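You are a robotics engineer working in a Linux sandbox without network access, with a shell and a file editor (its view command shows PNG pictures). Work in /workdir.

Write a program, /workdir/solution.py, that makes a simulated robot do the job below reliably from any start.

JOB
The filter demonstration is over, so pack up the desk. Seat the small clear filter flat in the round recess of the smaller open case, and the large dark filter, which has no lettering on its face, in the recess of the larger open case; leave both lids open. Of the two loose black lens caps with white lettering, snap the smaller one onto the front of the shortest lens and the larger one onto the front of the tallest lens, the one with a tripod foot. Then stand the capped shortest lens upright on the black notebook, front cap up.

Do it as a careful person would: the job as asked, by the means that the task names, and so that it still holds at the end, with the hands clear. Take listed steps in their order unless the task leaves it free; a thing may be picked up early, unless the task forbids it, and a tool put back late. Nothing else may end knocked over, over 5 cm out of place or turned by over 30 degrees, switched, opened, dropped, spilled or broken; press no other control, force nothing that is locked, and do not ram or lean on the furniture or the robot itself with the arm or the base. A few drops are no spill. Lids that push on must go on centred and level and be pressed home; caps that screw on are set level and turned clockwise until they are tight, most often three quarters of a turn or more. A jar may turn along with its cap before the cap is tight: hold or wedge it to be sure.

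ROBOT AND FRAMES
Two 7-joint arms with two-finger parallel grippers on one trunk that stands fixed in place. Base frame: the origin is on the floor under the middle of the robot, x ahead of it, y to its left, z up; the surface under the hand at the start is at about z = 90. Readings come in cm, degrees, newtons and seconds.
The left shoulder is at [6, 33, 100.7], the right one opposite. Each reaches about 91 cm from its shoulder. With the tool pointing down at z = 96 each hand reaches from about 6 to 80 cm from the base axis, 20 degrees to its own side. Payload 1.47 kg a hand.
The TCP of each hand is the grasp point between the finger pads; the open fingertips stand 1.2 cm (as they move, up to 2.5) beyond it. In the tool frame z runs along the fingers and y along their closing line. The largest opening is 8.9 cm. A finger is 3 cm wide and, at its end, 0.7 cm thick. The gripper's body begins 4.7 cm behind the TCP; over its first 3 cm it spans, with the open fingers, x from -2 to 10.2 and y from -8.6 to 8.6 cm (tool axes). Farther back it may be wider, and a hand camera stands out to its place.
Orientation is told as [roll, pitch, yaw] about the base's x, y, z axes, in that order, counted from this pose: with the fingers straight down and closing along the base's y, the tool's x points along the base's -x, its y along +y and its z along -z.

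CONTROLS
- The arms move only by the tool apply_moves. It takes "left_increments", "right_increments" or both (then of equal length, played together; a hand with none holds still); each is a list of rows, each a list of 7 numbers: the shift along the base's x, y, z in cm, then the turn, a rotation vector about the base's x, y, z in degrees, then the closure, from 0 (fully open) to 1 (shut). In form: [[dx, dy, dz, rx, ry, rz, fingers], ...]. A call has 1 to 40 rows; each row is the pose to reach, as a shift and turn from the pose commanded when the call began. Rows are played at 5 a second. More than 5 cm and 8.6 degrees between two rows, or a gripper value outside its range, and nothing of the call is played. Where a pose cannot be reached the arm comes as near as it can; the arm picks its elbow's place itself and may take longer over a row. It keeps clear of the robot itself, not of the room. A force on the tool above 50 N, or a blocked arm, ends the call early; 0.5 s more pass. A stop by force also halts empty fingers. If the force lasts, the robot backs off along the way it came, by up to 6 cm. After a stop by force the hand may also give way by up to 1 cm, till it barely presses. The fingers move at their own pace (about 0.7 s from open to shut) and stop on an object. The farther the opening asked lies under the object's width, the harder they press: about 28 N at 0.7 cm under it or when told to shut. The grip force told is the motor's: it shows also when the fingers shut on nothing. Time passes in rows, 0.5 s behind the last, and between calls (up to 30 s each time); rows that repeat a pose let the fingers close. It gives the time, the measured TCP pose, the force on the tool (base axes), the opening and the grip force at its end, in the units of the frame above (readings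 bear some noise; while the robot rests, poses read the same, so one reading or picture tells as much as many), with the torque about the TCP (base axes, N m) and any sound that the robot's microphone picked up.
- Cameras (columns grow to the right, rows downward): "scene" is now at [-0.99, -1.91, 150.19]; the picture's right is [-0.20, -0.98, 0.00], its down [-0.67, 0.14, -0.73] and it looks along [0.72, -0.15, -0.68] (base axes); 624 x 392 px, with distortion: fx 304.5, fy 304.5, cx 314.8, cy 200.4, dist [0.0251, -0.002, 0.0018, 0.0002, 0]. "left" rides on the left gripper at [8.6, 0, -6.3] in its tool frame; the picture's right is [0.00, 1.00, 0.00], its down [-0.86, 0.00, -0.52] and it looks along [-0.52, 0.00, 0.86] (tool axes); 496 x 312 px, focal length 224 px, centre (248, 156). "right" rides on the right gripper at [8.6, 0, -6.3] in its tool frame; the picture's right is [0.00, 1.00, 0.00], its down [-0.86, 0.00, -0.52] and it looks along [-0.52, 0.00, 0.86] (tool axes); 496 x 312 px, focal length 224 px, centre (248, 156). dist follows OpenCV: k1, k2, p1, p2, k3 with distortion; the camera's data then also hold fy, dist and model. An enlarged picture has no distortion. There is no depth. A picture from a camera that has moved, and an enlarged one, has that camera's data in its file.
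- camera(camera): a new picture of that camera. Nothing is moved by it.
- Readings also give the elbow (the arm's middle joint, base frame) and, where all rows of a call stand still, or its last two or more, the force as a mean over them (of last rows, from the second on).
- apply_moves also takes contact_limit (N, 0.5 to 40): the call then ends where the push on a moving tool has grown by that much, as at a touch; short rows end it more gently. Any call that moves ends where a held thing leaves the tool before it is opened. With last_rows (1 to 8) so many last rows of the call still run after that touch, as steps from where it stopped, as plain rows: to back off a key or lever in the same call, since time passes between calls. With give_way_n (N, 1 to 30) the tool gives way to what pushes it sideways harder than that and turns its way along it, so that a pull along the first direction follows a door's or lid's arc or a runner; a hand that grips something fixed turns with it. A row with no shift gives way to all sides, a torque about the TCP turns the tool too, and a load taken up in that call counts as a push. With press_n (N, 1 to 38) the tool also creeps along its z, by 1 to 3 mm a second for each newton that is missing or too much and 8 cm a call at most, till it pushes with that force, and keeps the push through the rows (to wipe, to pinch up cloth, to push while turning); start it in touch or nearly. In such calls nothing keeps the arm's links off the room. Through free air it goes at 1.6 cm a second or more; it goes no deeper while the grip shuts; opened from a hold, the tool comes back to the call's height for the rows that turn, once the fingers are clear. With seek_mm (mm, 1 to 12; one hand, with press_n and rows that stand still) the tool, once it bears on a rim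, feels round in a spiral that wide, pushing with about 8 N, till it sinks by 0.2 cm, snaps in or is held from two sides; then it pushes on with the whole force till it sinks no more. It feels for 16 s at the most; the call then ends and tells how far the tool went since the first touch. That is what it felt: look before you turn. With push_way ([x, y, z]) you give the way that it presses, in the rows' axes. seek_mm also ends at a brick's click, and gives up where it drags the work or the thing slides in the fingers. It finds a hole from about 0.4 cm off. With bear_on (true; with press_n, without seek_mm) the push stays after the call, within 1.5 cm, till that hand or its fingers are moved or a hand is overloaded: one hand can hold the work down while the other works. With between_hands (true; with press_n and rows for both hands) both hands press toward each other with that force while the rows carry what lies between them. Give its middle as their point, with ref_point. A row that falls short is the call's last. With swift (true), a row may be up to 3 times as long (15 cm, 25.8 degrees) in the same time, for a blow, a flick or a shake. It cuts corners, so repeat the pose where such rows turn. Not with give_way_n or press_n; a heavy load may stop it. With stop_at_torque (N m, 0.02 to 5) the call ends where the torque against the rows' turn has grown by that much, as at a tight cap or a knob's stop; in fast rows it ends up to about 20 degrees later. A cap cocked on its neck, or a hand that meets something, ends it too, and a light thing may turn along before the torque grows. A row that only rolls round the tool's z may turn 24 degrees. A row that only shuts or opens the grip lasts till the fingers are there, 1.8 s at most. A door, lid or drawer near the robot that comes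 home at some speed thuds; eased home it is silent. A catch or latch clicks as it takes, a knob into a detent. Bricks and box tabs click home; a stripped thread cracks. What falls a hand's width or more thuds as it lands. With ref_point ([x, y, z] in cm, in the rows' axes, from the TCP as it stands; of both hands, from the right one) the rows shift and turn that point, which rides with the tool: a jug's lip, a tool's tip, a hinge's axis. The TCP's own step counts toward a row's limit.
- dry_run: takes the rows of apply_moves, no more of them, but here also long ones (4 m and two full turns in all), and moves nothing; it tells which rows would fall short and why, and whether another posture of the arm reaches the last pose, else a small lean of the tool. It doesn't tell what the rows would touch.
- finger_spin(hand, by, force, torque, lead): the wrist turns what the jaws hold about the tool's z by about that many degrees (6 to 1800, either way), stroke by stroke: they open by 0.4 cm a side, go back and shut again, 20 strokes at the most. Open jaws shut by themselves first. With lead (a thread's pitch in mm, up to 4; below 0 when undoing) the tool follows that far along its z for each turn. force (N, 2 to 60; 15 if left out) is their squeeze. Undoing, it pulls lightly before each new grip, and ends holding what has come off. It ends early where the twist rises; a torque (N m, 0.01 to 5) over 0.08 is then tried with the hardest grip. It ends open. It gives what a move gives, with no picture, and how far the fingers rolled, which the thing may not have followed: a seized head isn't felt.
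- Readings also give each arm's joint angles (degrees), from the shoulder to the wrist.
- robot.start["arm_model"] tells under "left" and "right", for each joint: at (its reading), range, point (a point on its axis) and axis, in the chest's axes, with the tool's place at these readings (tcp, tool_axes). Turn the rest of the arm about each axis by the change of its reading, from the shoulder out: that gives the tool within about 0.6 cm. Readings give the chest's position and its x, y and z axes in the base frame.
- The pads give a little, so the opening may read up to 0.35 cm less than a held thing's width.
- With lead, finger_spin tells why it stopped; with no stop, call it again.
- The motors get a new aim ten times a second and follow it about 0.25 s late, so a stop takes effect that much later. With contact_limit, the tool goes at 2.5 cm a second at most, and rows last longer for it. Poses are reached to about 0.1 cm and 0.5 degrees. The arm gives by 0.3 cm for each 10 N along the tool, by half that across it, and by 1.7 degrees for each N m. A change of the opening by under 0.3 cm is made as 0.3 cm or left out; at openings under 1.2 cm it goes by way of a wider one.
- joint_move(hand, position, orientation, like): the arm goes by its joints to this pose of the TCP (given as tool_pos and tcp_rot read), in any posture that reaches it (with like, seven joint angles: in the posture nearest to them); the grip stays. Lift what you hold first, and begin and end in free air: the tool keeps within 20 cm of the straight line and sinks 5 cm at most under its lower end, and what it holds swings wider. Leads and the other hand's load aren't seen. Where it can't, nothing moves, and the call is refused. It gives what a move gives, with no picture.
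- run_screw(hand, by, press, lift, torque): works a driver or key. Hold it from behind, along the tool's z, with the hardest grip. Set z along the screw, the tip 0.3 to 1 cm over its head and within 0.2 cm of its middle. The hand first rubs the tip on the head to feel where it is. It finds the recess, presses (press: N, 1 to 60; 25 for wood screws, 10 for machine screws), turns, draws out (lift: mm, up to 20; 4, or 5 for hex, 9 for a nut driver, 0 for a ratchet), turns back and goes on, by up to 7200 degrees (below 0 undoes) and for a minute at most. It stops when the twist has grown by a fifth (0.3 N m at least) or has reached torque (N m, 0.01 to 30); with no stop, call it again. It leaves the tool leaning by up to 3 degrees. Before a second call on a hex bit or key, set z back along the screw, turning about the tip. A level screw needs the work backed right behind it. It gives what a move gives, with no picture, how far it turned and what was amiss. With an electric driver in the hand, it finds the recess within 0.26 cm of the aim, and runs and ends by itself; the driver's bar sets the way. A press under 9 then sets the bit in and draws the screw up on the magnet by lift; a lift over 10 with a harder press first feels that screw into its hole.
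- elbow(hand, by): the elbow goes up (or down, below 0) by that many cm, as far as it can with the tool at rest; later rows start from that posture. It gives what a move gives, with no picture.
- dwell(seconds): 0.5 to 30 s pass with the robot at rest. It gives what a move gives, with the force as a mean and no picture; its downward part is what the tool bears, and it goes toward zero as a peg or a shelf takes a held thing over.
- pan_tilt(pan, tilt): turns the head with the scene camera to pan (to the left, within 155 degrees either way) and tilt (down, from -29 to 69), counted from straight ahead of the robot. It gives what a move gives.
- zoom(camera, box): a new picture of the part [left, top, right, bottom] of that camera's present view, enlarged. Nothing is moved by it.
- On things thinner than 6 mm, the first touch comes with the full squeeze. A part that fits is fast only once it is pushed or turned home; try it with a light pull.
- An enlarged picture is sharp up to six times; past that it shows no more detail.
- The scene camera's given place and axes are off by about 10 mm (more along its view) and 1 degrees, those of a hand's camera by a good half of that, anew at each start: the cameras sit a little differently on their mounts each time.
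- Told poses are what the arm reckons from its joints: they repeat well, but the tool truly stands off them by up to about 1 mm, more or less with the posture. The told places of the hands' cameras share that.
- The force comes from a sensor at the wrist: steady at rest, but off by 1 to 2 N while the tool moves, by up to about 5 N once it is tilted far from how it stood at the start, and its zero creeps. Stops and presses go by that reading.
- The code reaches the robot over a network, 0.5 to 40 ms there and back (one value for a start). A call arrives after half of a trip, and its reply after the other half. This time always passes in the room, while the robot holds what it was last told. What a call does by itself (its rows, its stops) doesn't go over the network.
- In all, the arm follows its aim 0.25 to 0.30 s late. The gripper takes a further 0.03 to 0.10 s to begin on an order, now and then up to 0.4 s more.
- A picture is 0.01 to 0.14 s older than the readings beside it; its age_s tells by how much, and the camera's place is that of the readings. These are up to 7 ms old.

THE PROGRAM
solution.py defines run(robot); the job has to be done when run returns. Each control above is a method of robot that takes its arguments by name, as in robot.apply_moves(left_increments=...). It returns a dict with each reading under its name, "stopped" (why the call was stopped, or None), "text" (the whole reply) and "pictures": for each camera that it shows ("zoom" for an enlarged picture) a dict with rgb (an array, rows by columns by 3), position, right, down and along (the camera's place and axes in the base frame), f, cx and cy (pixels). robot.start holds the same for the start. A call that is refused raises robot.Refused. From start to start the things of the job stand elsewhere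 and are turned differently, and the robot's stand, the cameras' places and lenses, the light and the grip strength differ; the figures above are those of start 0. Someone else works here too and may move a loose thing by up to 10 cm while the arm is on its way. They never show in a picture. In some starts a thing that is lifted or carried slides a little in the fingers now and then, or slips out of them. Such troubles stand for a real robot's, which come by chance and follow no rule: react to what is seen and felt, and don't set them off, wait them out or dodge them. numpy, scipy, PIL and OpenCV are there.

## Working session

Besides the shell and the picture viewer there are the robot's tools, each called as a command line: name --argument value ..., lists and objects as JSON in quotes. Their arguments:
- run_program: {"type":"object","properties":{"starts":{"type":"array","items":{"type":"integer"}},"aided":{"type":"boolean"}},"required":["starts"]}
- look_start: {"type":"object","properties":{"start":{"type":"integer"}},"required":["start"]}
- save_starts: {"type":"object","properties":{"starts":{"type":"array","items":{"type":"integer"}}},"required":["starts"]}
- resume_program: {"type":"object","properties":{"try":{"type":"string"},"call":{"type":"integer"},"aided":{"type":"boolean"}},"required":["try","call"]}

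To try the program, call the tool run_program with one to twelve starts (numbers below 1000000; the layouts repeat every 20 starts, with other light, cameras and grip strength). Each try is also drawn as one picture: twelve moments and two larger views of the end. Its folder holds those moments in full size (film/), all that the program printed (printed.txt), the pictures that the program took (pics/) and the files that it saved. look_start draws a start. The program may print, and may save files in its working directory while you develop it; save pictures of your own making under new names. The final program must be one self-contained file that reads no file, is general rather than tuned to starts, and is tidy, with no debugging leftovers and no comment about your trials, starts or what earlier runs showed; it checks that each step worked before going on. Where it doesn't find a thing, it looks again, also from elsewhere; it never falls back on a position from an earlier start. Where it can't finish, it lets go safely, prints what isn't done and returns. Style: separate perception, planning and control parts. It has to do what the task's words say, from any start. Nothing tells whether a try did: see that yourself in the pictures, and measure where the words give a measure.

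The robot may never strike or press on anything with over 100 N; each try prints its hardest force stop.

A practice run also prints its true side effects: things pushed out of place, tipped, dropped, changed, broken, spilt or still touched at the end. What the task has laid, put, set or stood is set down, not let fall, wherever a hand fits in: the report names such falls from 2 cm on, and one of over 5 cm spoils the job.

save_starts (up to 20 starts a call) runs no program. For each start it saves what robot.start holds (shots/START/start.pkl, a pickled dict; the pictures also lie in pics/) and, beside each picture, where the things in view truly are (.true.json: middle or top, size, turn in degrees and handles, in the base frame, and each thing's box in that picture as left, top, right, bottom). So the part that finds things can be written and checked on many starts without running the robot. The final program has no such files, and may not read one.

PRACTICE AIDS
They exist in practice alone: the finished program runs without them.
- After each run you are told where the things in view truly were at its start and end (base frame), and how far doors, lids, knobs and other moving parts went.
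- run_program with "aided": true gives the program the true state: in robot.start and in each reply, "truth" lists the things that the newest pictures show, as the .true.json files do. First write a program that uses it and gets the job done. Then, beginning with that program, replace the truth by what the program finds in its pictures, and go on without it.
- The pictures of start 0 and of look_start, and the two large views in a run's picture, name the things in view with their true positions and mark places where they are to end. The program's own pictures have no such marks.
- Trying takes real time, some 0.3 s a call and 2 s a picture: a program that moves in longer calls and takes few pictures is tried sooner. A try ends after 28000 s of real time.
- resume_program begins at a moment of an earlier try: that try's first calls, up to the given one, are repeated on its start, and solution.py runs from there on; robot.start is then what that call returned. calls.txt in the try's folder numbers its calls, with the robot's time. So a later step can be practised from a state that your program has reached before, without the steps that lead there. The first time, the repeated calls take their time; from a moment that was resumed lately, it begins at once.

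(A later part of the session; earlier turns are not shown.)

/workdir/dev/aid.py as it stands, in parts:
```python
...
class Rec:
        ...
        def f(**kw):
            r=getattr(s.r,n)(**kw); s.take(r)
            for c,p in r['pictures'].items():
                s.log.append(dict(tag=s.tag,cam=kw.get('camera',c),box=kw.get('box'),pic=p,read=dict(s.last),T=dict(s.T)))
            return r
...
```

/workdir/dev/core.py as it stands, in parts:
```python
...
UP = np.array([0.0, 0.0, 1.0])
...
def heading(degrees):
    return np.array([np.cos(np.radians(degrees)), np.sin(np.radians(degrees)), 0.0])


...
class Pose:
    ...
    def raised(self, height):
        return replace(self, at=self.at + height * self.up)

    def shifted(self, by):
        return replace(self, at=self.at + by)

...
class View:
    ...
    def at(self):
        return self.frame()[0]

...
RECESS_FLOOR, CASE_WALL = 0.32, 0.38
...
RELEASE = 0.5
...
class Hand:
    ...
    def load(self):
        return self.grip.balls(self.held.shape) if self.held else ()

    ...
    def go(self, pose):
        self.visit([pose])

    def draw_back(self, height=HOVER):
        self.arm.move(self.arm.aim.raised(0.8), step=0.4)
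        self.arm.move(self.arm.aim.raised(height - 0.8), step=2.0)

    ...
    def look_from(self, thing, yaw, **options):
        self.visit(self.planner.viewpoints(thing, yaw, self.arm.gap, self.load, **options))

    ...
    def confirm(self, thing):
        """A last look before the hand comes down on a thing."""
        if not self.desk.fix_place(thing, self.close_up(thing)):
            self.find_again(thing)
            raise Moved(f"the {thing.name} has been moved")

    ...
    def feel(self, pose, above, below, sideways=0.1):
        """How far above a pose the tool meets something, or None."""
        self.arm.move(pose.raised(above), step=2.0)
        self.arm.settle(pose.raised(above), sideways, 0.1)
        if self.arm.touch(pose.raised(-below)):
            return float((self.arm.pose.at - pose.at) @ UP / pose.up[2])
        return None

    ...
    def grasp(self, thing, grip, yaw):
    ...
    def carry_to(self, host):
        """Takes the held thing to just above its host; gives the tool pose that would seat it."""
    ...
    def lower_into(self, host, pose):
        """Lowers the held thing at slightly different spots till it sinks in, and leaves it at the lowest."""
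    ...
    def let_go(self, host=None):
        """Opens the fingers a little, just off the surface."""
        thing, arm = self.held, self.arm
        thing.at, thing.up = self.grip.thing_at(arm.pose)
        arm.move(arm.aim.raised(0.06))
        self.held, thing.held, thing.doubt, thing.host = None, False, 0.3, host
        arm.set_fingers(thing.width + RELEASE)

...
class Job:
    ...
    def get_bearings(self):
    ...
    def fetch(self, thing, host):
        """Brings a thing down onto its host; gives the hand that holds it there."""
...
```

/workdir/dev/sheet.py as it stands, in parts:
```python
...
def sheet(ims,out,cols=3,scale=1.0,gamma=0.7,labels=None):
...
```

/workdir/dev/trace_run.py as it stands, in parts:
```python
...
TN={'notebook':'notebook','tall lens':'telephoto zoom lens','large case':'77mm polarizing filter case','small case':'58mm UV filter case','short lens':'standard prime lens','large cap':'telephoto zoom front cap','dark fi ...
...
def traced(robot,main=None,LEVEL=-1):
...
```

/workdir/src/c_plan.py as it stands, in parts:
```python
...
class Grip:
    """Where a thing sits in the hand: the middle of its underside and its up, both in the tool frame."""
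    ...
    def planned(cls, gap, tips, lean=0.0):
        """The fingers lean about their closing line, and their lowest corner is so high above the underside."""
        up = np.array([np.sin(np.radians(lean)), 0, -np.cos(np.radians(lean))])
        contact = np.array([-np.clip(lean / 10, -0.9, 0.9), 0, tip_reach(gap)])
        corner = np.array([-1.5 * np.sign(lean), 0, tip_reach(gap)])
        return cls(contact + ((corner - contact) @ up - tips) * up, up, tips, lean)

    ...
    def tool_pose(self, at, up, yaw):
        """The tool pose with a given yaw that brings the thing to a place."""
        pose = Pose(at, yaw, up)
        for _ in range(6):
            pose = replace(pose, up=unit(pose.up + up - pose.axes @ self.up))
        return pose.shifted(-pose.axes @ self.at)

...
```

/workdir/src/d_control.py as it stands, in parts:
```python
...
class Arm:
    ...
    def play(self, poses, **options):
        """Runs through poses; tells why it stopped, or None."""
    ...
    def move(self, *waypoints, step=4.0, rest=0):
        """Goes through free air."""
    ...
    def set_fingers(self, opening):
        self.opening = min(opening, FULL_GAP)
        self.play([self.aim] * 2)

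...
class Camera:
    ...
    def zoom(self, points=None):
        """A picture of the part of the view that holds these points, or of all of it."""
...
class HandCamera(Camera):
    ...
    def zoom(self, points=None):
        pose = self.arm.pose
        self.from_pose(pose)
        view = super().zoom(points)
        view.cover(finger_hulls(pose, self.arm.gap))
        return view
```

```bash
cd /workdir; grep -v " go \| seen \|settled\|recognise" runs/018_start24/trace.txt | cut -c1-170
```

```text
35s #2 desk height 89.99
55s #8 mount [-0.218  0.664  0.461  0.002 -0.003 -0.001] large case [49.0 -8.0 t0 z90.0 y90.0] (-0.03,0.03,90.31 t0.3 s1.00 v1.00)
87s #15 mount [-0.068 -0.075  0.21  -0.008  0.004  0.004] large case [49.0 -8.0 t0 z90.0 y90.0] (0.04,0.06,90.31 t0.1 s0.82 v1.00)
105s #18 measured tall lens [47.0 20.0 t0 z90.8 y-90.0] (-0.49,0.24,89.97 t1.4 s0.78 v1.00) (-0.04,0.01,89.99 t0.0 s0.80 v1.00)
105s #18 yaw tall lens [47.0 20.0 t0 z90.8 y-90.0] 270.00
120s #21 measured large cap [33.0 20.0 t0 z90.0 y-90.0] (-0.05,0.05,89.88 t0.6 s0.94 v1.00) (-0.03,0.05,89.97 t0.0 s0.91 v1.00)
120s #21 yaw large cap [33.0 20.0 t0 z90.0 y-90.0] 0.00
138s #24 measured small cap [32.0 -24.0 t0 z90.0 y-90.0] (0.04,0.03,90.04 t4.0 s0.92 v1.00) (0.06,0.02,89.98 t0.0 s0.86 v1.00)
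138s #24 yaw small cap [32.0 -24.0 t0 z90.0 y-90.0] 0.00
152s #27 measured dark filter [34.0 -8.0 t0 z90.0 y-90.0] (0.02,0.04,89.94 t0.8 s0.88 v1.00) (0.02,0.06,89.96 t0.0 s0.78 v1.00)
152s #27 yaw dark filter [34.0 -8.0 t0 z90.0 y-90.0] 0.00
167s #30 measured small case [65.7 1.0 t0 z90.0 y129.0] (0.03,0.04,90.28 t0.4 s1.00 v1.00) (0.03,0.04,90.29 t0.0 s1.00 v1.00)
167s #30 yaw small case [65.7 1.0 t0 z90.0 y129.0] 40.00
182s #33 measured large case [49.0 -8.0 t0 z90.0 y90.0] (0.05,0.05,90.30 t0.2 s1.00 v1.00) (0.05,0.04,90.31 t0.0 s1.00 v1.00)
182s #33 yaw large case [49.0 -8.0 t0 z90.0 y90.0] 0.00
199s #36 measured small case [65.7 1.0 t0 z90.0 y129.0] (0.04,0.03,90.26 t0.5 s0.98 v1.00) (0.03,0.03,90.29 t0.0 s0.98 v1.00)
199s #36 yaw small case [65.7 1.0 t0 z90.0 y129.0] 40.00
221s #39 measured clear filter [42.2 4.5 t0 z90.0 y61.0] (-0.02,0.04,89.97 t2.2 s0.72 v1.00) (-0.03,0.02,89.98 t0.0 s0.79 v1.00)
221s #39 yaw clear filter [42.2 4.5 t0 z90.0 y61.0] 0.00
221s #39 plan clear filter left (merit 3.74 yaw 122 lean 0)
224s #40 confirmed clear filter [42.2 4.5 t0 z90.0 y61.0] (-0.03,0.03,89.96 t0.0 s0.80 v1.00)
232s #40 desk touch 0.05
234s #40 gripped clear filter left 5.98 22.1 [0.04 0.01 0.03] 0.05
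237s #41 held clear filter [ 0.05 -0.01  0.01] 0.84 free [-0.27 -0.01  0.16] [-2.1 -0.2] 0.93 0.69
237s #41    true-grip [ 0.11  0.02 -0.  ] tilt 0
240s #42 confirmed small case [65.7 1.0 t0 z90.0 y129.0] (-0.01,0.05,90.29 t0.0 s1.00 v0.67)
241s #43 held clear filter [ 0.04 -0.03  0.01] 0.79 free [-0.23 -0.01  0.14] [-1.8  0.3] 0.93 0.69
241s #43    true-grip [ 0.08  0.05 -0.05] tilt 0
250s #43 lowered clear filter [0.12]
265s #43 probe [0.4228744931798519, 0.810463370881629]
286s #46 measured large case [49.0 -8.0 t0 z90.0 y90.0] (0.04,0.05,90.28 t0.1 s0.99 v1.00) (0.04,0.05,90.29 t0.0 s0.99 v1.00)
286s #46 yaw large case [49.0 -8.0 t0 z90.0 y90.0] 0.00
301s #49 measured dark filter [34.0 -8.0 t0 z90.0 y-90.0] (0.04,0.01,89.94 t1.1 s0.79 v1.00) (0.04,0.03,89.96 t0.0 s0.79 v1.00)
301s #49 yaw dark filter [34.0 -8.0 t0 z90.0 y-90.0] 0.00
301s #49 plan dark filter right (merit 4.34 yaw 232 lean 0)
304s #50 confirmed dark filter [34.0 -8.0 t0 z90.0 y-90.0] (0.03,-0.00,89.95 t0.0 s0.72 v1.00)
312s #50 desk touch 0.06
315s #50 gripped dark filter right 7.63 16.0 [0.01 0.04 0.11] 0.06
317s #51 held dark filter [-0.03  0.11  0.  ] 0.31 free [-0.2  -0.02  0.15] [-2.1  1. ] 0.91 0.72
317s #51    true-grip [-0.05  0.03  0.02] tilt 0
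319s #52 confirmed large case [49.0 -8.0 t0 z90.0 y90.0] (0.03,0.03,90.29 t0.0 s1.00 v0.62)
320s #53 held dark filter [0.03 0.12 0.01] 0.33 free [-0.27  0.05  0.23] [-1.5  1.4] 0.85 0.72
320s #53    true-grip [-0.05  0.04  0.08] tilt 0
326s #53 lowered dark filter [0.11]
341s #53 probe [0.39761508817485774, 0.7641599584005275]
358s #56 measured short lens [43.0 -21.0 t0 z90.8 y-90.0] (-0.48,0.13,89.68 t5.4 s0.24 v1.00) (0.06,0.00,89.98 t0.0 s0.58 v1.00)
358s #56 yaw short lens [43.0 -21.0 t0 z90.8 y-90.0] 0.00
373s #59 measured small cap [32.0 -24.0 t0 z90.0 y-90.0] (0.01,0.02,90.01 t3.8 s0.98 v1.00) (0.02,0.01,89.97 t0.0 s0.90 v1.00)
373s #59 yaw small cap [32.0 -24.0 t0 z90.0 y-90.0] 0.00
373s #59 plan small cap left (merit 4.07 yaw 55 lean 0)
387s #60 confirmed small cap [32.0 -24.0 t0 z90.0 y-90.0] (0.00,0.04,89.96 t0.0 s1.00 v1.00)
395s #60 desk touch 0.05
398s #60 gripped small cap left 6.01 25.2 [-0.02 -0.04  0.01] 0.05
400s #61 held small cap [0.06 0.04 0.  ] 0.94 free [ 0.07  0.04 -0.02] [-0.1 -1. ] 0.99 0.68
400s #61    true-grip [ 0.05 -0.02  0.07] tilt 0
402s #62 confirmed short lens [43.0 -21.0 t0 z90.8 y-90.0] (-0.01,0.04,89.97 t0.0 s0.83 v0.69)
404s #63 held small cap [-0.25  0.28 -0.  ] 0.31 free [-0.32  0.54 -0.19] [ 3.  -8.1] 0.35 0.72
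404s #63    true-grip [ 0.02 -0.02  0.09] tilt 0
417s #63 lowered small cap 0.37 [0.25 0.37]
432s #63 pressed 19 snap [-1.5  2.9 18.5] [ 0.06 -0.14  0.06]
433s #63 eased [0.2 0.5 1.2] [-0.03  0.05  0.03]
435s #63 pulled True [-0.4  0.9 -0.5] [-0.03  0.05  0.04]
455s #66 measured tall lens [47.0 20.0 t0 z90.8 y-90.0] (-0.57,0.23,89.97 t1.6 s0.77 v1.00) (-0.04,0.01,89.98 t0.0 s0.84 v1.00)
455s #66 yaw tall lens [47.0 20.0 t0 z90.8 y-90.0] 270.00
470s #69 measured large cap [33.0 20.0 t0 z90.0 y-90.0] (-0.05,0.02,89.90 t0.7 s0.95 v1.00) (-0.03,0.02,89.97 t0.0 s0.85 v1.00)
470s #69 yaw large cap [33.0 20.0 t0 z90.0 y-90.0] 0.00
470s #69 plan large cap left (merit 4.29 yaw 134 lean 0)
477s #70 confirmed large cap [33.0 20.0 t0 z90.0 y-90.0] (-0.06,0.02,89.97 t0.0 s0.74 v1.00)
485s #70 desk touch 0.02
487s #70 gripped large cap left 7.92 22.1 [-0.01 -0.09  0.05] 0.02
489s #71 held large cap [0.06 0.01 0.  ] 0.86 free [ 0.05  0.02 -0.1 ] [-2.   0.4] 0.96 0.73
489s #71    true-grip [ 0.05 -0.02 -0.04] tilt 0
492s #72 confirmed tall lens [47.0 20.0 t0 z90.8 y-90.0] (-0.03,0.02,89.99 t0.0 s0.79 v0.61)
493s #73 held large cap [0.07 0.02 0.01] 0.32 free [ 0.02 -0.    0.01] [-1.4  0.5] 0.86 0.74
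493s #73    true-grip [ 0.15 -0.02  0.09] tilt 0
508s #73 lowered large cap 0.36 [0.23 0.36]
522s #73 pressed 19 snap [-1.5  0.3 19. ] [ 0.03 -0.    0.07]
524s #73 eased [-0.4  0.4  0.3] [-0.02  0.    0.  ]
525s #73 pulled True [-0.1  0.4 -0.6] [-0.02  0.    0.  ]
539s #74 yaw notebook [46.2 -38.9 t0 z90.0 y-5.0] 85.67
550s #77 measured short lens [43.0 -21.0 t0 z90.8 y-90.0] (-0.19,-0.07,89.91 t3.2 s0.62 v1.00) (0.06,-0.01,89.98 t0.0 s0.59 v1.00)
550s #77 yaw short lens [43.0 -21.0 t0 z90.8 y-90.0] 0.00
550s #77 plan short lens right (merit 3.89 yaw 198 lean 0)
554s #78 confirmed short lens [43.0 -21.0 t0 z90.8 y-90.0] (0.04,-0.01,89.97 t0.0 s0.69 v1.00)
567s #78 gripped short lens right 7.45 25.4 [ 0.02 -0.04 -0.  ] 0.00
568s #79 held short lens [-0.03  0.09 -0.  ] 0.27 free [ 0.04  0.01 -0.26] [3.5 1.5] 0.64 0.67
568s #79    true-grip [-0.09  0.05 -0.05] tilt 0
571s #81 held short lens [-0.02  0.1  -0.  ] 0.23 free [ 0.07  0.02 -0.27] [1.7 2. ] 0.56 0.68
571s #81    true-grip [-0.04 -0.01 -0.1 ] tilt 0
580s #81 lowered short lens [0.]
```

View /workdir/runs/018_start24/film.png

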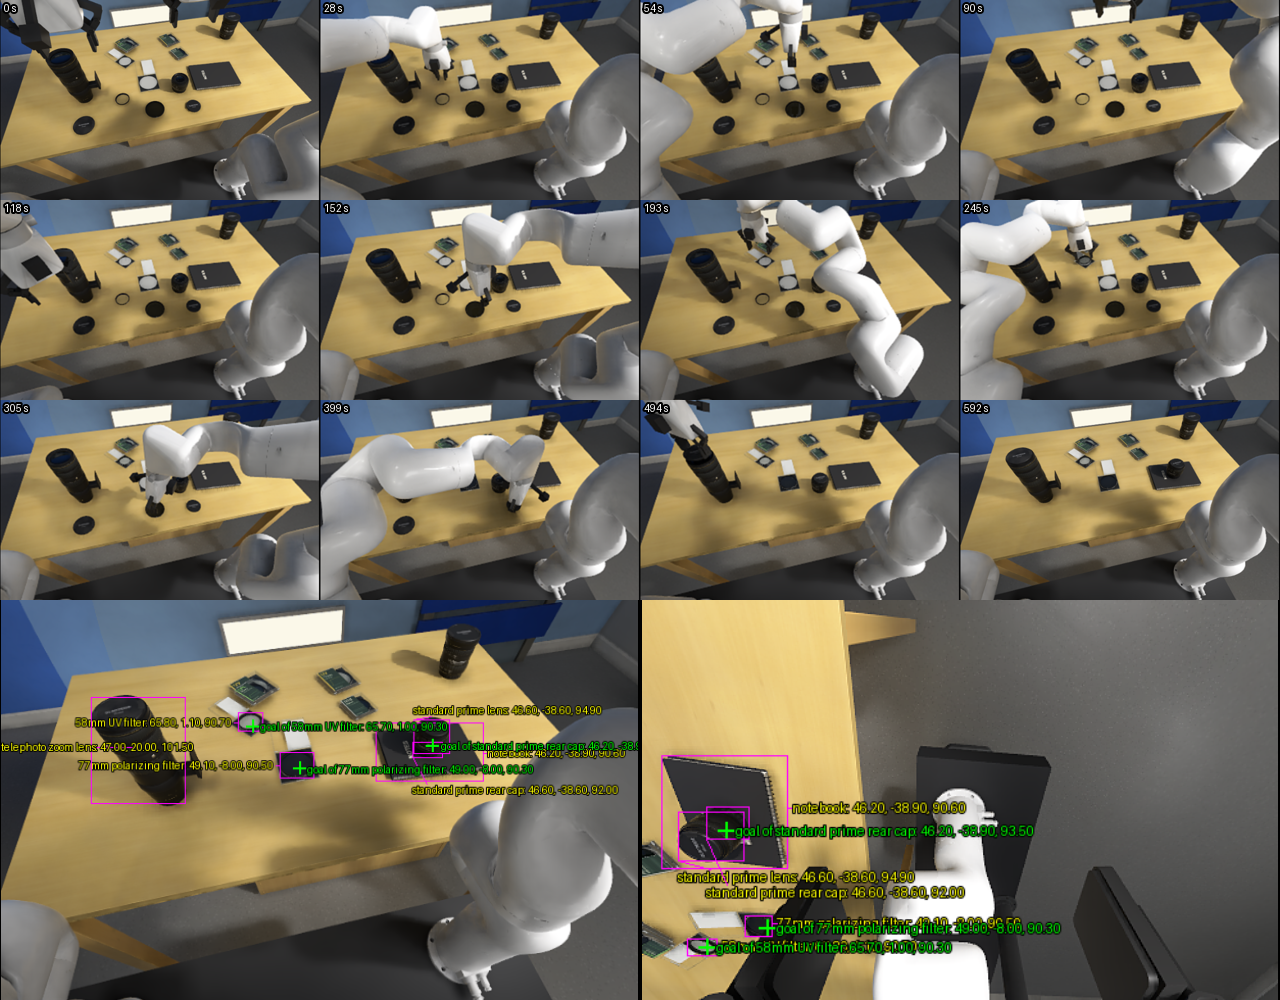

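```bash
cd /workdir; cat > /tmp/t3.py <<'E'
import sys; sys.path.insert(0,'/workdir/dev')
from bench import *
L=load('018'); T=L[-1]['T']
for n in TN.values(): print({k:v for k,v in T[n].items() if k in('name','centre','tilt','foot_top_z')})
for n in('58mm UV filter','77mm polarizing filter'): print(L[0]['T'][n])
sheet([L[i-1]['pic']['rgb'][...,::-1] for i in (41,42,51,63,73,79,80,81,82)],'/workdir/view/a.png',cols=3,gamma=.6)
E
python3 /tmp/t3.py
```

```text
{'name': 'notebook', 'centre': [46.2, -38.9, 90.6], 'tilt': 0, 'foot_top_z': [90.0, 91.3]}
{'name': 'telephoto zoom lens', 'centre': [47.0, 20.0, 101.5], 'tilt': 0, 'foot_top_z': [90.8, 112.2]}
{'name': '77mm polarizing filter case', 'centre': [49.0, -8.0, 90.4], 'tilt': 0, 'foot_top_z': [90.0, 90.7]}
{'name': '58mm UV filter case', 'centre': [65.7, 1.0, 90.4], 'tilt': 0, 'foot_top_z': [90.0, 90.7]}
{'name': 'standard prime lens', 'centre': [46.6, -38.6, 94.9], 'tilt': 0, 'foot_top_z': [92.1, 97.6]}
{'name': 'telephoto zoom front cap', 'centre': [47.0, 20.0, 112.3], 'tilt': 0, 'foot_top_z': [112.0, 112.7]}
{'name': '77mm polarizing filter', 'centre': [49.1, -8.0, 90.5], 'tilt': 0, 'foot_top_z': [90.3, 90.8]}
{'name': 'standard prime front cap', 'centre': [46.6, -38.6, 97.8], 'tilt': 0, 'foot_top_z': [97.4, 98.2]}
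{'name': '58mm UV filter', 'centre': [65.8, 1.1, 90.7], 'tilt': 1, 'foot_top_z': [90.3, 91.1]}
{'name': '58mm UV filter', 'centre': [42.2, 4.5, 90.3], 'size': [6.0, 6.0, 0.7], 'yaw': 61.0, 'tilt': 0, 'foot_top_z': [90.0, 90.7]}
{'name': '77mm polarizing filter', 'centre': [34.0, -8.0, 90.2], 'size': [7.9, 7.9, 0.5], 'yaw': -90.0, 'tilt': 0, 'foot_top_z': [90.0, 90.5]}
```

View /workdir/view/a.png

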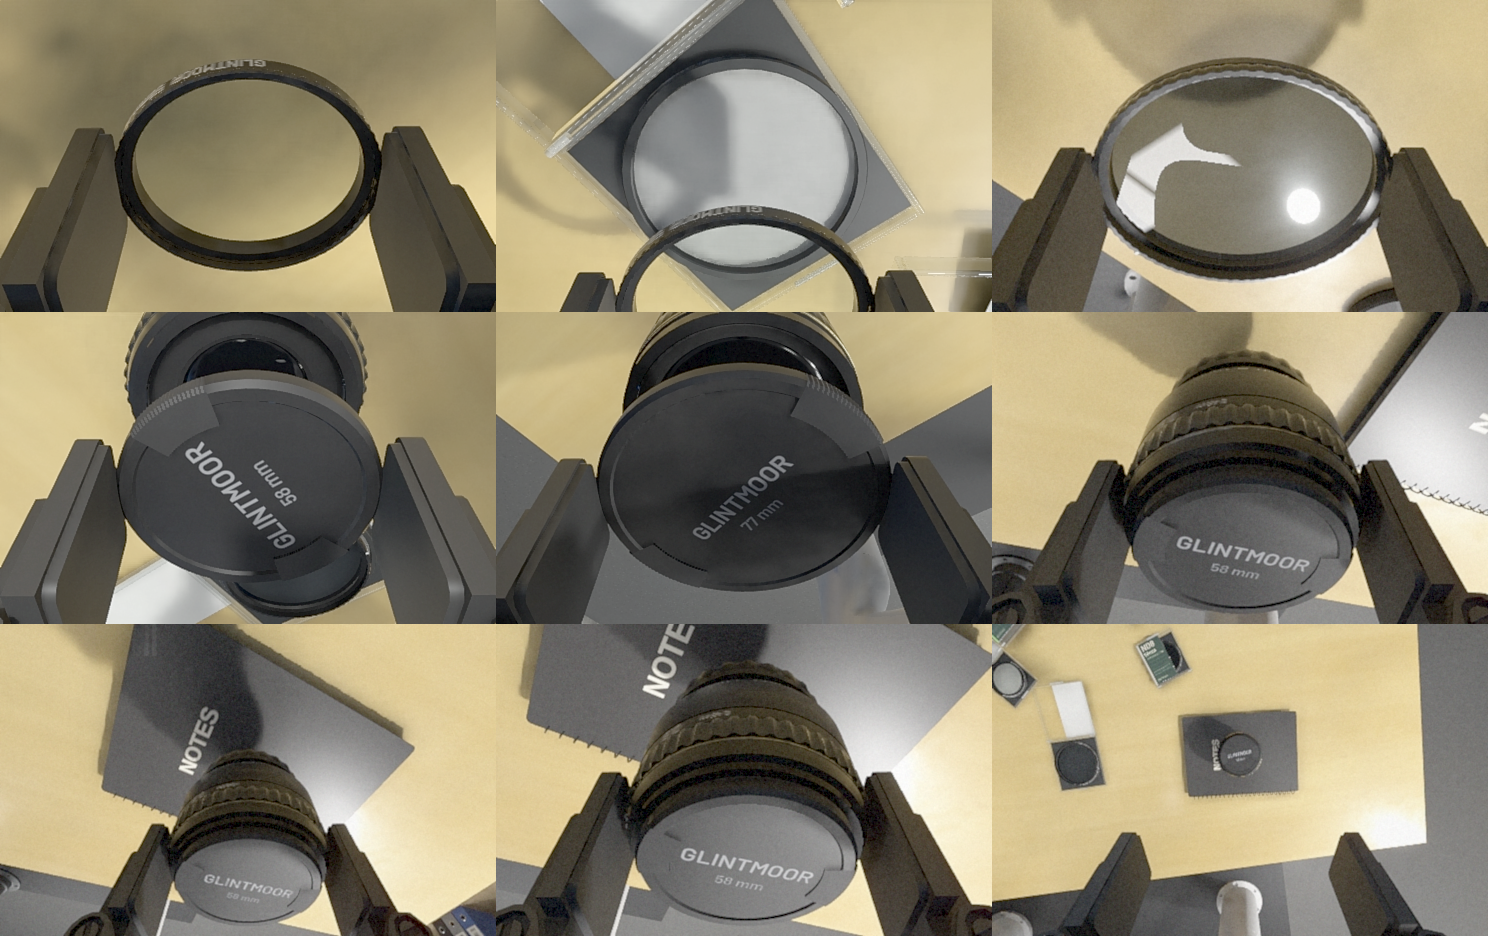

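```bash
cd /workdir; cat > solution.py <<'E'
import sys; sys.path.insert(0,'/workdir/dev')
from trace_run import *
def main(robot):
    J=Job(robot); d=J.desk; J.misses={}; J.trial=0; J.get_bearings()
    for n,c in(('clear filter','small case'),('dark filter','large case')):
        disc,case=d[n],d[c]; h=J.fetch(disc,case); a=h.arm
        def T(tag):
            h.camera.zoom(); t=robot.T; f=t[TN[n]]; k=t[TN[c]]
            print(tag,(np.array(f['centre'])-k['centre']).round(1),f['tilt'],f['foot_top_z'],k['centre'],k['yaw'])
        def probe():
            H=[]
            for gap in (disc.width + RELEASE, disc.width - 0.9):
                pose = Grip.planned(gap, 0.0, 0).tool_pose(case.at, case.up, a.aim.yaw)
                a.move(pose.raised(1.5), step=0.5); a.set_fingers(gap); H.append(h.feel(pose, 1.3, 0.0))
            return round(H[1]-H[0]-disc.shape.height+CASE_WALL,2)
        for off,ang,r in((.15,0,.25),(.15,180,.25),(.15,90,.25),(.32,0,.35)):
            a.move(a.aim.raised(1.0),step=.3); h.look_from(case,a.aim.yaw,heights=(5.5,8)); h.confirm(case)
            base=h.grip.tool_pose(case.at,UP,a.aim.yaw); h.go(base.raised(2))
            met=h.feel(base.shifted(off*heading(base.yaw+ang)),.7,.4,.03); h.let_go(case); p=probe(); T(f'{n} off {off} met {met:.2f} probe {p}')
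            mid=a.aim
            a.play([mid]*2+[mid.shifted(r*min(1,k/5)*heading(40*k)) for k in range(1,19)],press_n=3,push_way=[0,0,-1]); a.aim=replace(a.aim,at=a.pose.at)
            a.play([replace(a.aim,at=np.r_[mid.at[:2],a.aim.at[2]])]*2,press_n=3,push_way=[0,0,-1]); a.aim=replace(a.aim,at=a.pose.at)
            a.move(a.aim.raised(.6)); p=probe(); T(f'   rubbed probe {p}')
            h.draw_back(); disc.host=None; disc.at=case.at.copy()+.05*UP; h.grasp(disc,h.grip,a.aim.yaw)
        h.lower_into(case,h.carry_to(case)); h.let_go(case); h.draw_back()
def run(robot): traced(robot,main)
E
```

```text
(no output)
```

run_program --starts '[28]' --aided true

```text
start 28: the program ran to its end; ended at 264 s after 180 calls; force stops 0; side effects: none; picture: runs/019_start28/film.png
truly, at the start (base frame, cm): 58mm UV filter middle [38.0, 14.7, 90.3], turned 99.0 degrees; 58mm UV filter case top [67.1, 19.5, 90.3], turned 164.0 degrees; 77mm polarizing filter middle [34.0, -3.0, 90.2], turned -90.0 degrees; 77mm polarizing filter case top [49.0, -3.0, 90.3], turned 90.0 degrees; standard prime lens middle [43.0, -16.0, 93.6], turned -90.0 degrees; telephoto zoom lens middle [47.0, 25.0, 101.5], turned -90.0 degrees; standard prime rear cap middle [43.0, -16.0, 90.7], turned -90.0 degrees; notebook middle [47.0, -33.0, 90.6], turned -90.0 degrees; telephoto lens focus ring middle [47.0, 25.0, 107.3], turned to 0.0 degrees (shut 0.0, open 110.0); telephoto lens zoom ring middle [47.0, 25.0, 102.5], turned to 0.0 degrees (shut 0.0, open 80.0); tripod collar middle [47.0, 23.6, 97.2], turned to 0.0 degrees (shut 0.0, open 90.0); standard lens focus ring middle [43.0, -16.0, 94.9], turned to 0.0 degrees (shut 0.0, open 110.0); telephoto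 zoom front cap middle [33.0, 25.0, 90.4], turned -90.0 degrees; standard prime front cap middle [32.0, -19.0, 90.4], turned -90.0 degrees; telephoto zoom rear cap middle [47.0, 25.0, 90.7], turned -90.0 degrees; 77mm polarizer ring middle [34.0, -3.0, 90.6], turned to -0.0 degrees (shut 0.0, open 360.0)
truly, at the end (base frame, cm): 58mm UV filter middle [66.9, 19.7, 90.7], turned 157.0 degrees; 58mm UV filter case top [67.0, 19.7, 90.3], turned 163.0 degrees; 77mm polarizing filter middle [34.0, -3.0, 90.2], turned -90.0 degrees; 77mm polarizing filter case top [49.0, -3.0, 90.3], turned 90.0 degrees; standard prime lens middle [43.0, -16.0, 93.6], turned -90.0 degrees; telephoto zoom lens middle [47.0, 25.0, 101.5], turned -90.0 degrees; standard prime rear cap middle [43.0, -16.0, 90.7], turned -90.0 degrees; notebook middle [47.0, -33.0, 90.6], turned -90.0 degrees; 58mm UV filter case middle [67.0, 19.7, 90.4], turned 163.0 degrees; 58mm UV filter case lid middle [69.3, 27.2, 90.5], turned to 175.0 degrees (shut 0.0, open 175.0); 58mm polarizing filter case lid middle [75.7, 3.8, 92.6], turned to -0.0 degrees (shut 0.0, open 175.0); 58mm polarizing filter middle [75.7, 3.7, 91.9], turned -28.0 degrees; 58mm polarizing filter case middle [75.7, 3.8, 91.7], turned -53.0 degrees; 82mm UV filter case lid middle [79.4, 3.6, 91.2], turned to -0.0 degrees (shut 0.0, open 175.0); 82mm UV filter middle [79.4, 3.5, 90.6], turned -93.0 degrees; 82mm UV filter case middle [79.4, 3.5, 90.3], turned -58.0 degrees
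truly, parts that move: telephoto lens focus ring turns from 0 (shut) to 110 (open) degrees: 0 at the start, 0 to 0 on the way, 0 at the end; telephoto lens zoom ring turns from 0 (shut) to 80 (open) degrees: 0 at the start, 0 to 0 on the way, 0 at the end; tripod collar turns from 0 (shut) to 90 (open) degrees: 0 at the start, 0 to 0 on the way, 0 at the end; standard lens focus ring turns from 0 (shut) to 110 (open) degrees: 0 at the start, 0 to 0 on the way, 0 at the end; 77mm polarizer ring turns from 0 (shut) to 360 (open) degrees: -0 at the start, -0 to -0 on the way, -0 at the end; 77mm polarizing filter case lid turns from 0 (shut) to 175 (open) degrees: 175 at the start, 175 to 175 on the way, 175 at the end; 58mm polarizing filter case lid turns from 0 (shut) to 175 (open) degrees: -0 at the start, -0 to -0 on the way, -0 at the end; 58mm neutral density filter case lid turns from 0 (shut) to 175 (open) degrees: -0 at the start, -0 to -0 on the way, -0 at the end
clear filter off 0.15 met 0.07 probe 0.1 [-0.2  0.   0.3] 1 [90.3, 91.1] [67.1, 19.5, 90.4] 164.0
   rubbed probe 0.13 [-0.1  0.   0.3] 1 [90.3, 91.1] [67.0, 19.5, 90.4] 164.0
clear filter off 0.15 met 0.05 probe 0.09 [-0.1  0.   0.3] 1 [90.3, 91.1] [67.0, 19.5, 90.4] 164.0
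   rubbed probe 0.08 [-0.1  0.   0.3] 1 [90.3, 91.1] [67.1, 19.6, 90.4] 164.0
Traceback (most recent call last):
  File "/workdir/dev/trace_run.py", line 38, in traced
    try: (main or core.run)(rec)
         ~~~~~~~~~~~~~~~~~~^^^^^
  File "solution.py", line 24, in main
    h.draw_back(); disc.host=None; disc.at=case.at.copy()+.05*UP; h.grasp(disc,h.grip,a.aim.yaw)
                                                                  ~~~~~~~^^^^^^^^^^^^^^^^^^^^^^^
  File "/workdir/dev/core.py", line 1559, in grasp
    raise Trouble(f"the fingers missed the {thing.name}")
core.Trouble: the fingers missed the clear filter

cpu 4 pics 35
```

```bash
cd /workdir; grep -v " go \| seen \|settled\|recognise" runs/019_start28/trace.txt | cut -c1-170 | tail -22; cat > /tmp/t3.py <<'E'
import sys; sys.path.insert(0,'/workdir/dev')
from bench import *
for r in('016',):
  T=load(r)[-1]['T']
  for n in('58mm UV filter','58mm UV filter case','77mm polarizing filter','77mm polarizing filter case'): print({k:v for k,v in T[n].items() if k in('name','centre','tilt','foot_top_z')})
L=load('019'); print(len(L))
ims=[cv2.resize(L[i]['pic']['rgb'][90:230,140:360,::-1],(496,312),interpolation=cv2.INTER_CUBIC) for i in range(len(L)-12,len(L))]
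sheet(ims,'/workdir/view/a.png',cols=3,gamma=.6)
E
python3 /tmp/t3.py; grep -l -i "probe\|ring top\|riding" runs/0*/solution.py
```

```text
99s #18 measured tall lens [47.0 25.0 t0 z90.8 y-90.0] (-0.12,0.01,90.03 t0.4 s0.82 v1.00) (-0.03,-0.07,90.03 t0.0 s0.76 v1.00)
99s #18 yaw tall lens [47.0 25.0 t0 z90.8 y-90.0] 270.00
113s #21 measured small case [67.1 19.5 t0 z90.0 y164.0] (-0.01,-0.06,90.38 t0.3 s0.96 v1.00) (-0.01,-0.06,90.37 t0.0 s0.94 v1.00)
113s #21 yaw small case [67.1 19.5 t0 z90.0 y164.0] 74.00
130s #24 measured clear filter [38.0 14.7 t0 z90.0 y99.0] (-0.10,-0.05,89.99 t3.1 s0.82 v1.00) (-0.03,-0.08,90.00 t0.0 s0.78 v1.00)
130s #24 yaw clear filter [38.0 14.7 t0 z90.0 y99.0] 0.00
130s #24 plan clear filter left (merit 3.05 yaw 160 lean 0)
134s #25 confirmed clear filter [38.0 14.7 t0 z90.0 y99.0] (-0.03,-0.03,89.99 t0.0 s0.78 v1.00)
142s #25 desk touch 0.01
144s #25 gripped clear filter left 5.96 27.4 [0.06 0.05 0.07] 0.01
146s #26 held clear filter [ 0.03 -0.01  0.02] 0.95 free [-0.34  0.    0.18] [-2.4 -0.1] 0.94 0.71
146s #26    true-grip [ 0.06 -0.02 -0.05] tilt 0
153s #27 confirmed small case [67.1 19.5 t0 z90.0 y164.0] (0.00,-0.05,90.37 t0.0 s1.00 v0.69)
154s #28 held clear filter [0.02 0.03 0.01] 0.67 free [-0.28 -0.03  0.17] [-3.3  1. ] 0.87 0.71
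154s #28    true-grip [ 0.05 -0.05  0.05] tilt 0
165s #28 lowered clear filter [-0.03]
168s #29 confirmed small case [67.1 19.5 t0 z90.0 y164.0] (0.01,-0.06,90.36 t0.0 s1.00 v0.69)
212s #31 gripped clear filter left 5.96 22.2 [0.01 0.   0.04] 0.00
215s #32 held clear filter [-0.22 -0.01  0.01] 0.73 free [-0.39 -0.02  0.19] [1.1 0.4] 0.82 0.72
215s #32    true-grip [-0.12 -0.05  0.04] tilt 1
217s #33 confirmed small case [67.0 19.5 t0 z90.0 y164.0] (0.03,-0.01,90.36 t0.0 s1.00 v0.69)
263s #35 gripped clear filter left 4.84 0.1 [ 0.02 -0.04  0.37] 0.00
{'name': '58mm UV filter', 'centre': [59.6, 1.5, 90.7], 'tilt': 0, 'foot_top_z': [90.3, 91.0]}
{'name': '58mm UV filter case', 'centre': [59.6, 1.5, 90.4], 'tilt': 0, 'foot_top_z': [90.0, 90.7]}
{'name': '77mm polarizing filter', 'centre': [49.0, -13.0, 90.5], 'tilt': 0, 'foot_top_z': [90.3, 90.8]}
{'name': '77mm polarizing filter case', 'centre': [49.0, -13.0, 90.4], 'tilt': 0, 'foot_top_z': [90.0, 90.7]}
35
runs/010_start0/solution.py
runs/011_start0/solution.py
runs/019_start28/solution.py
```

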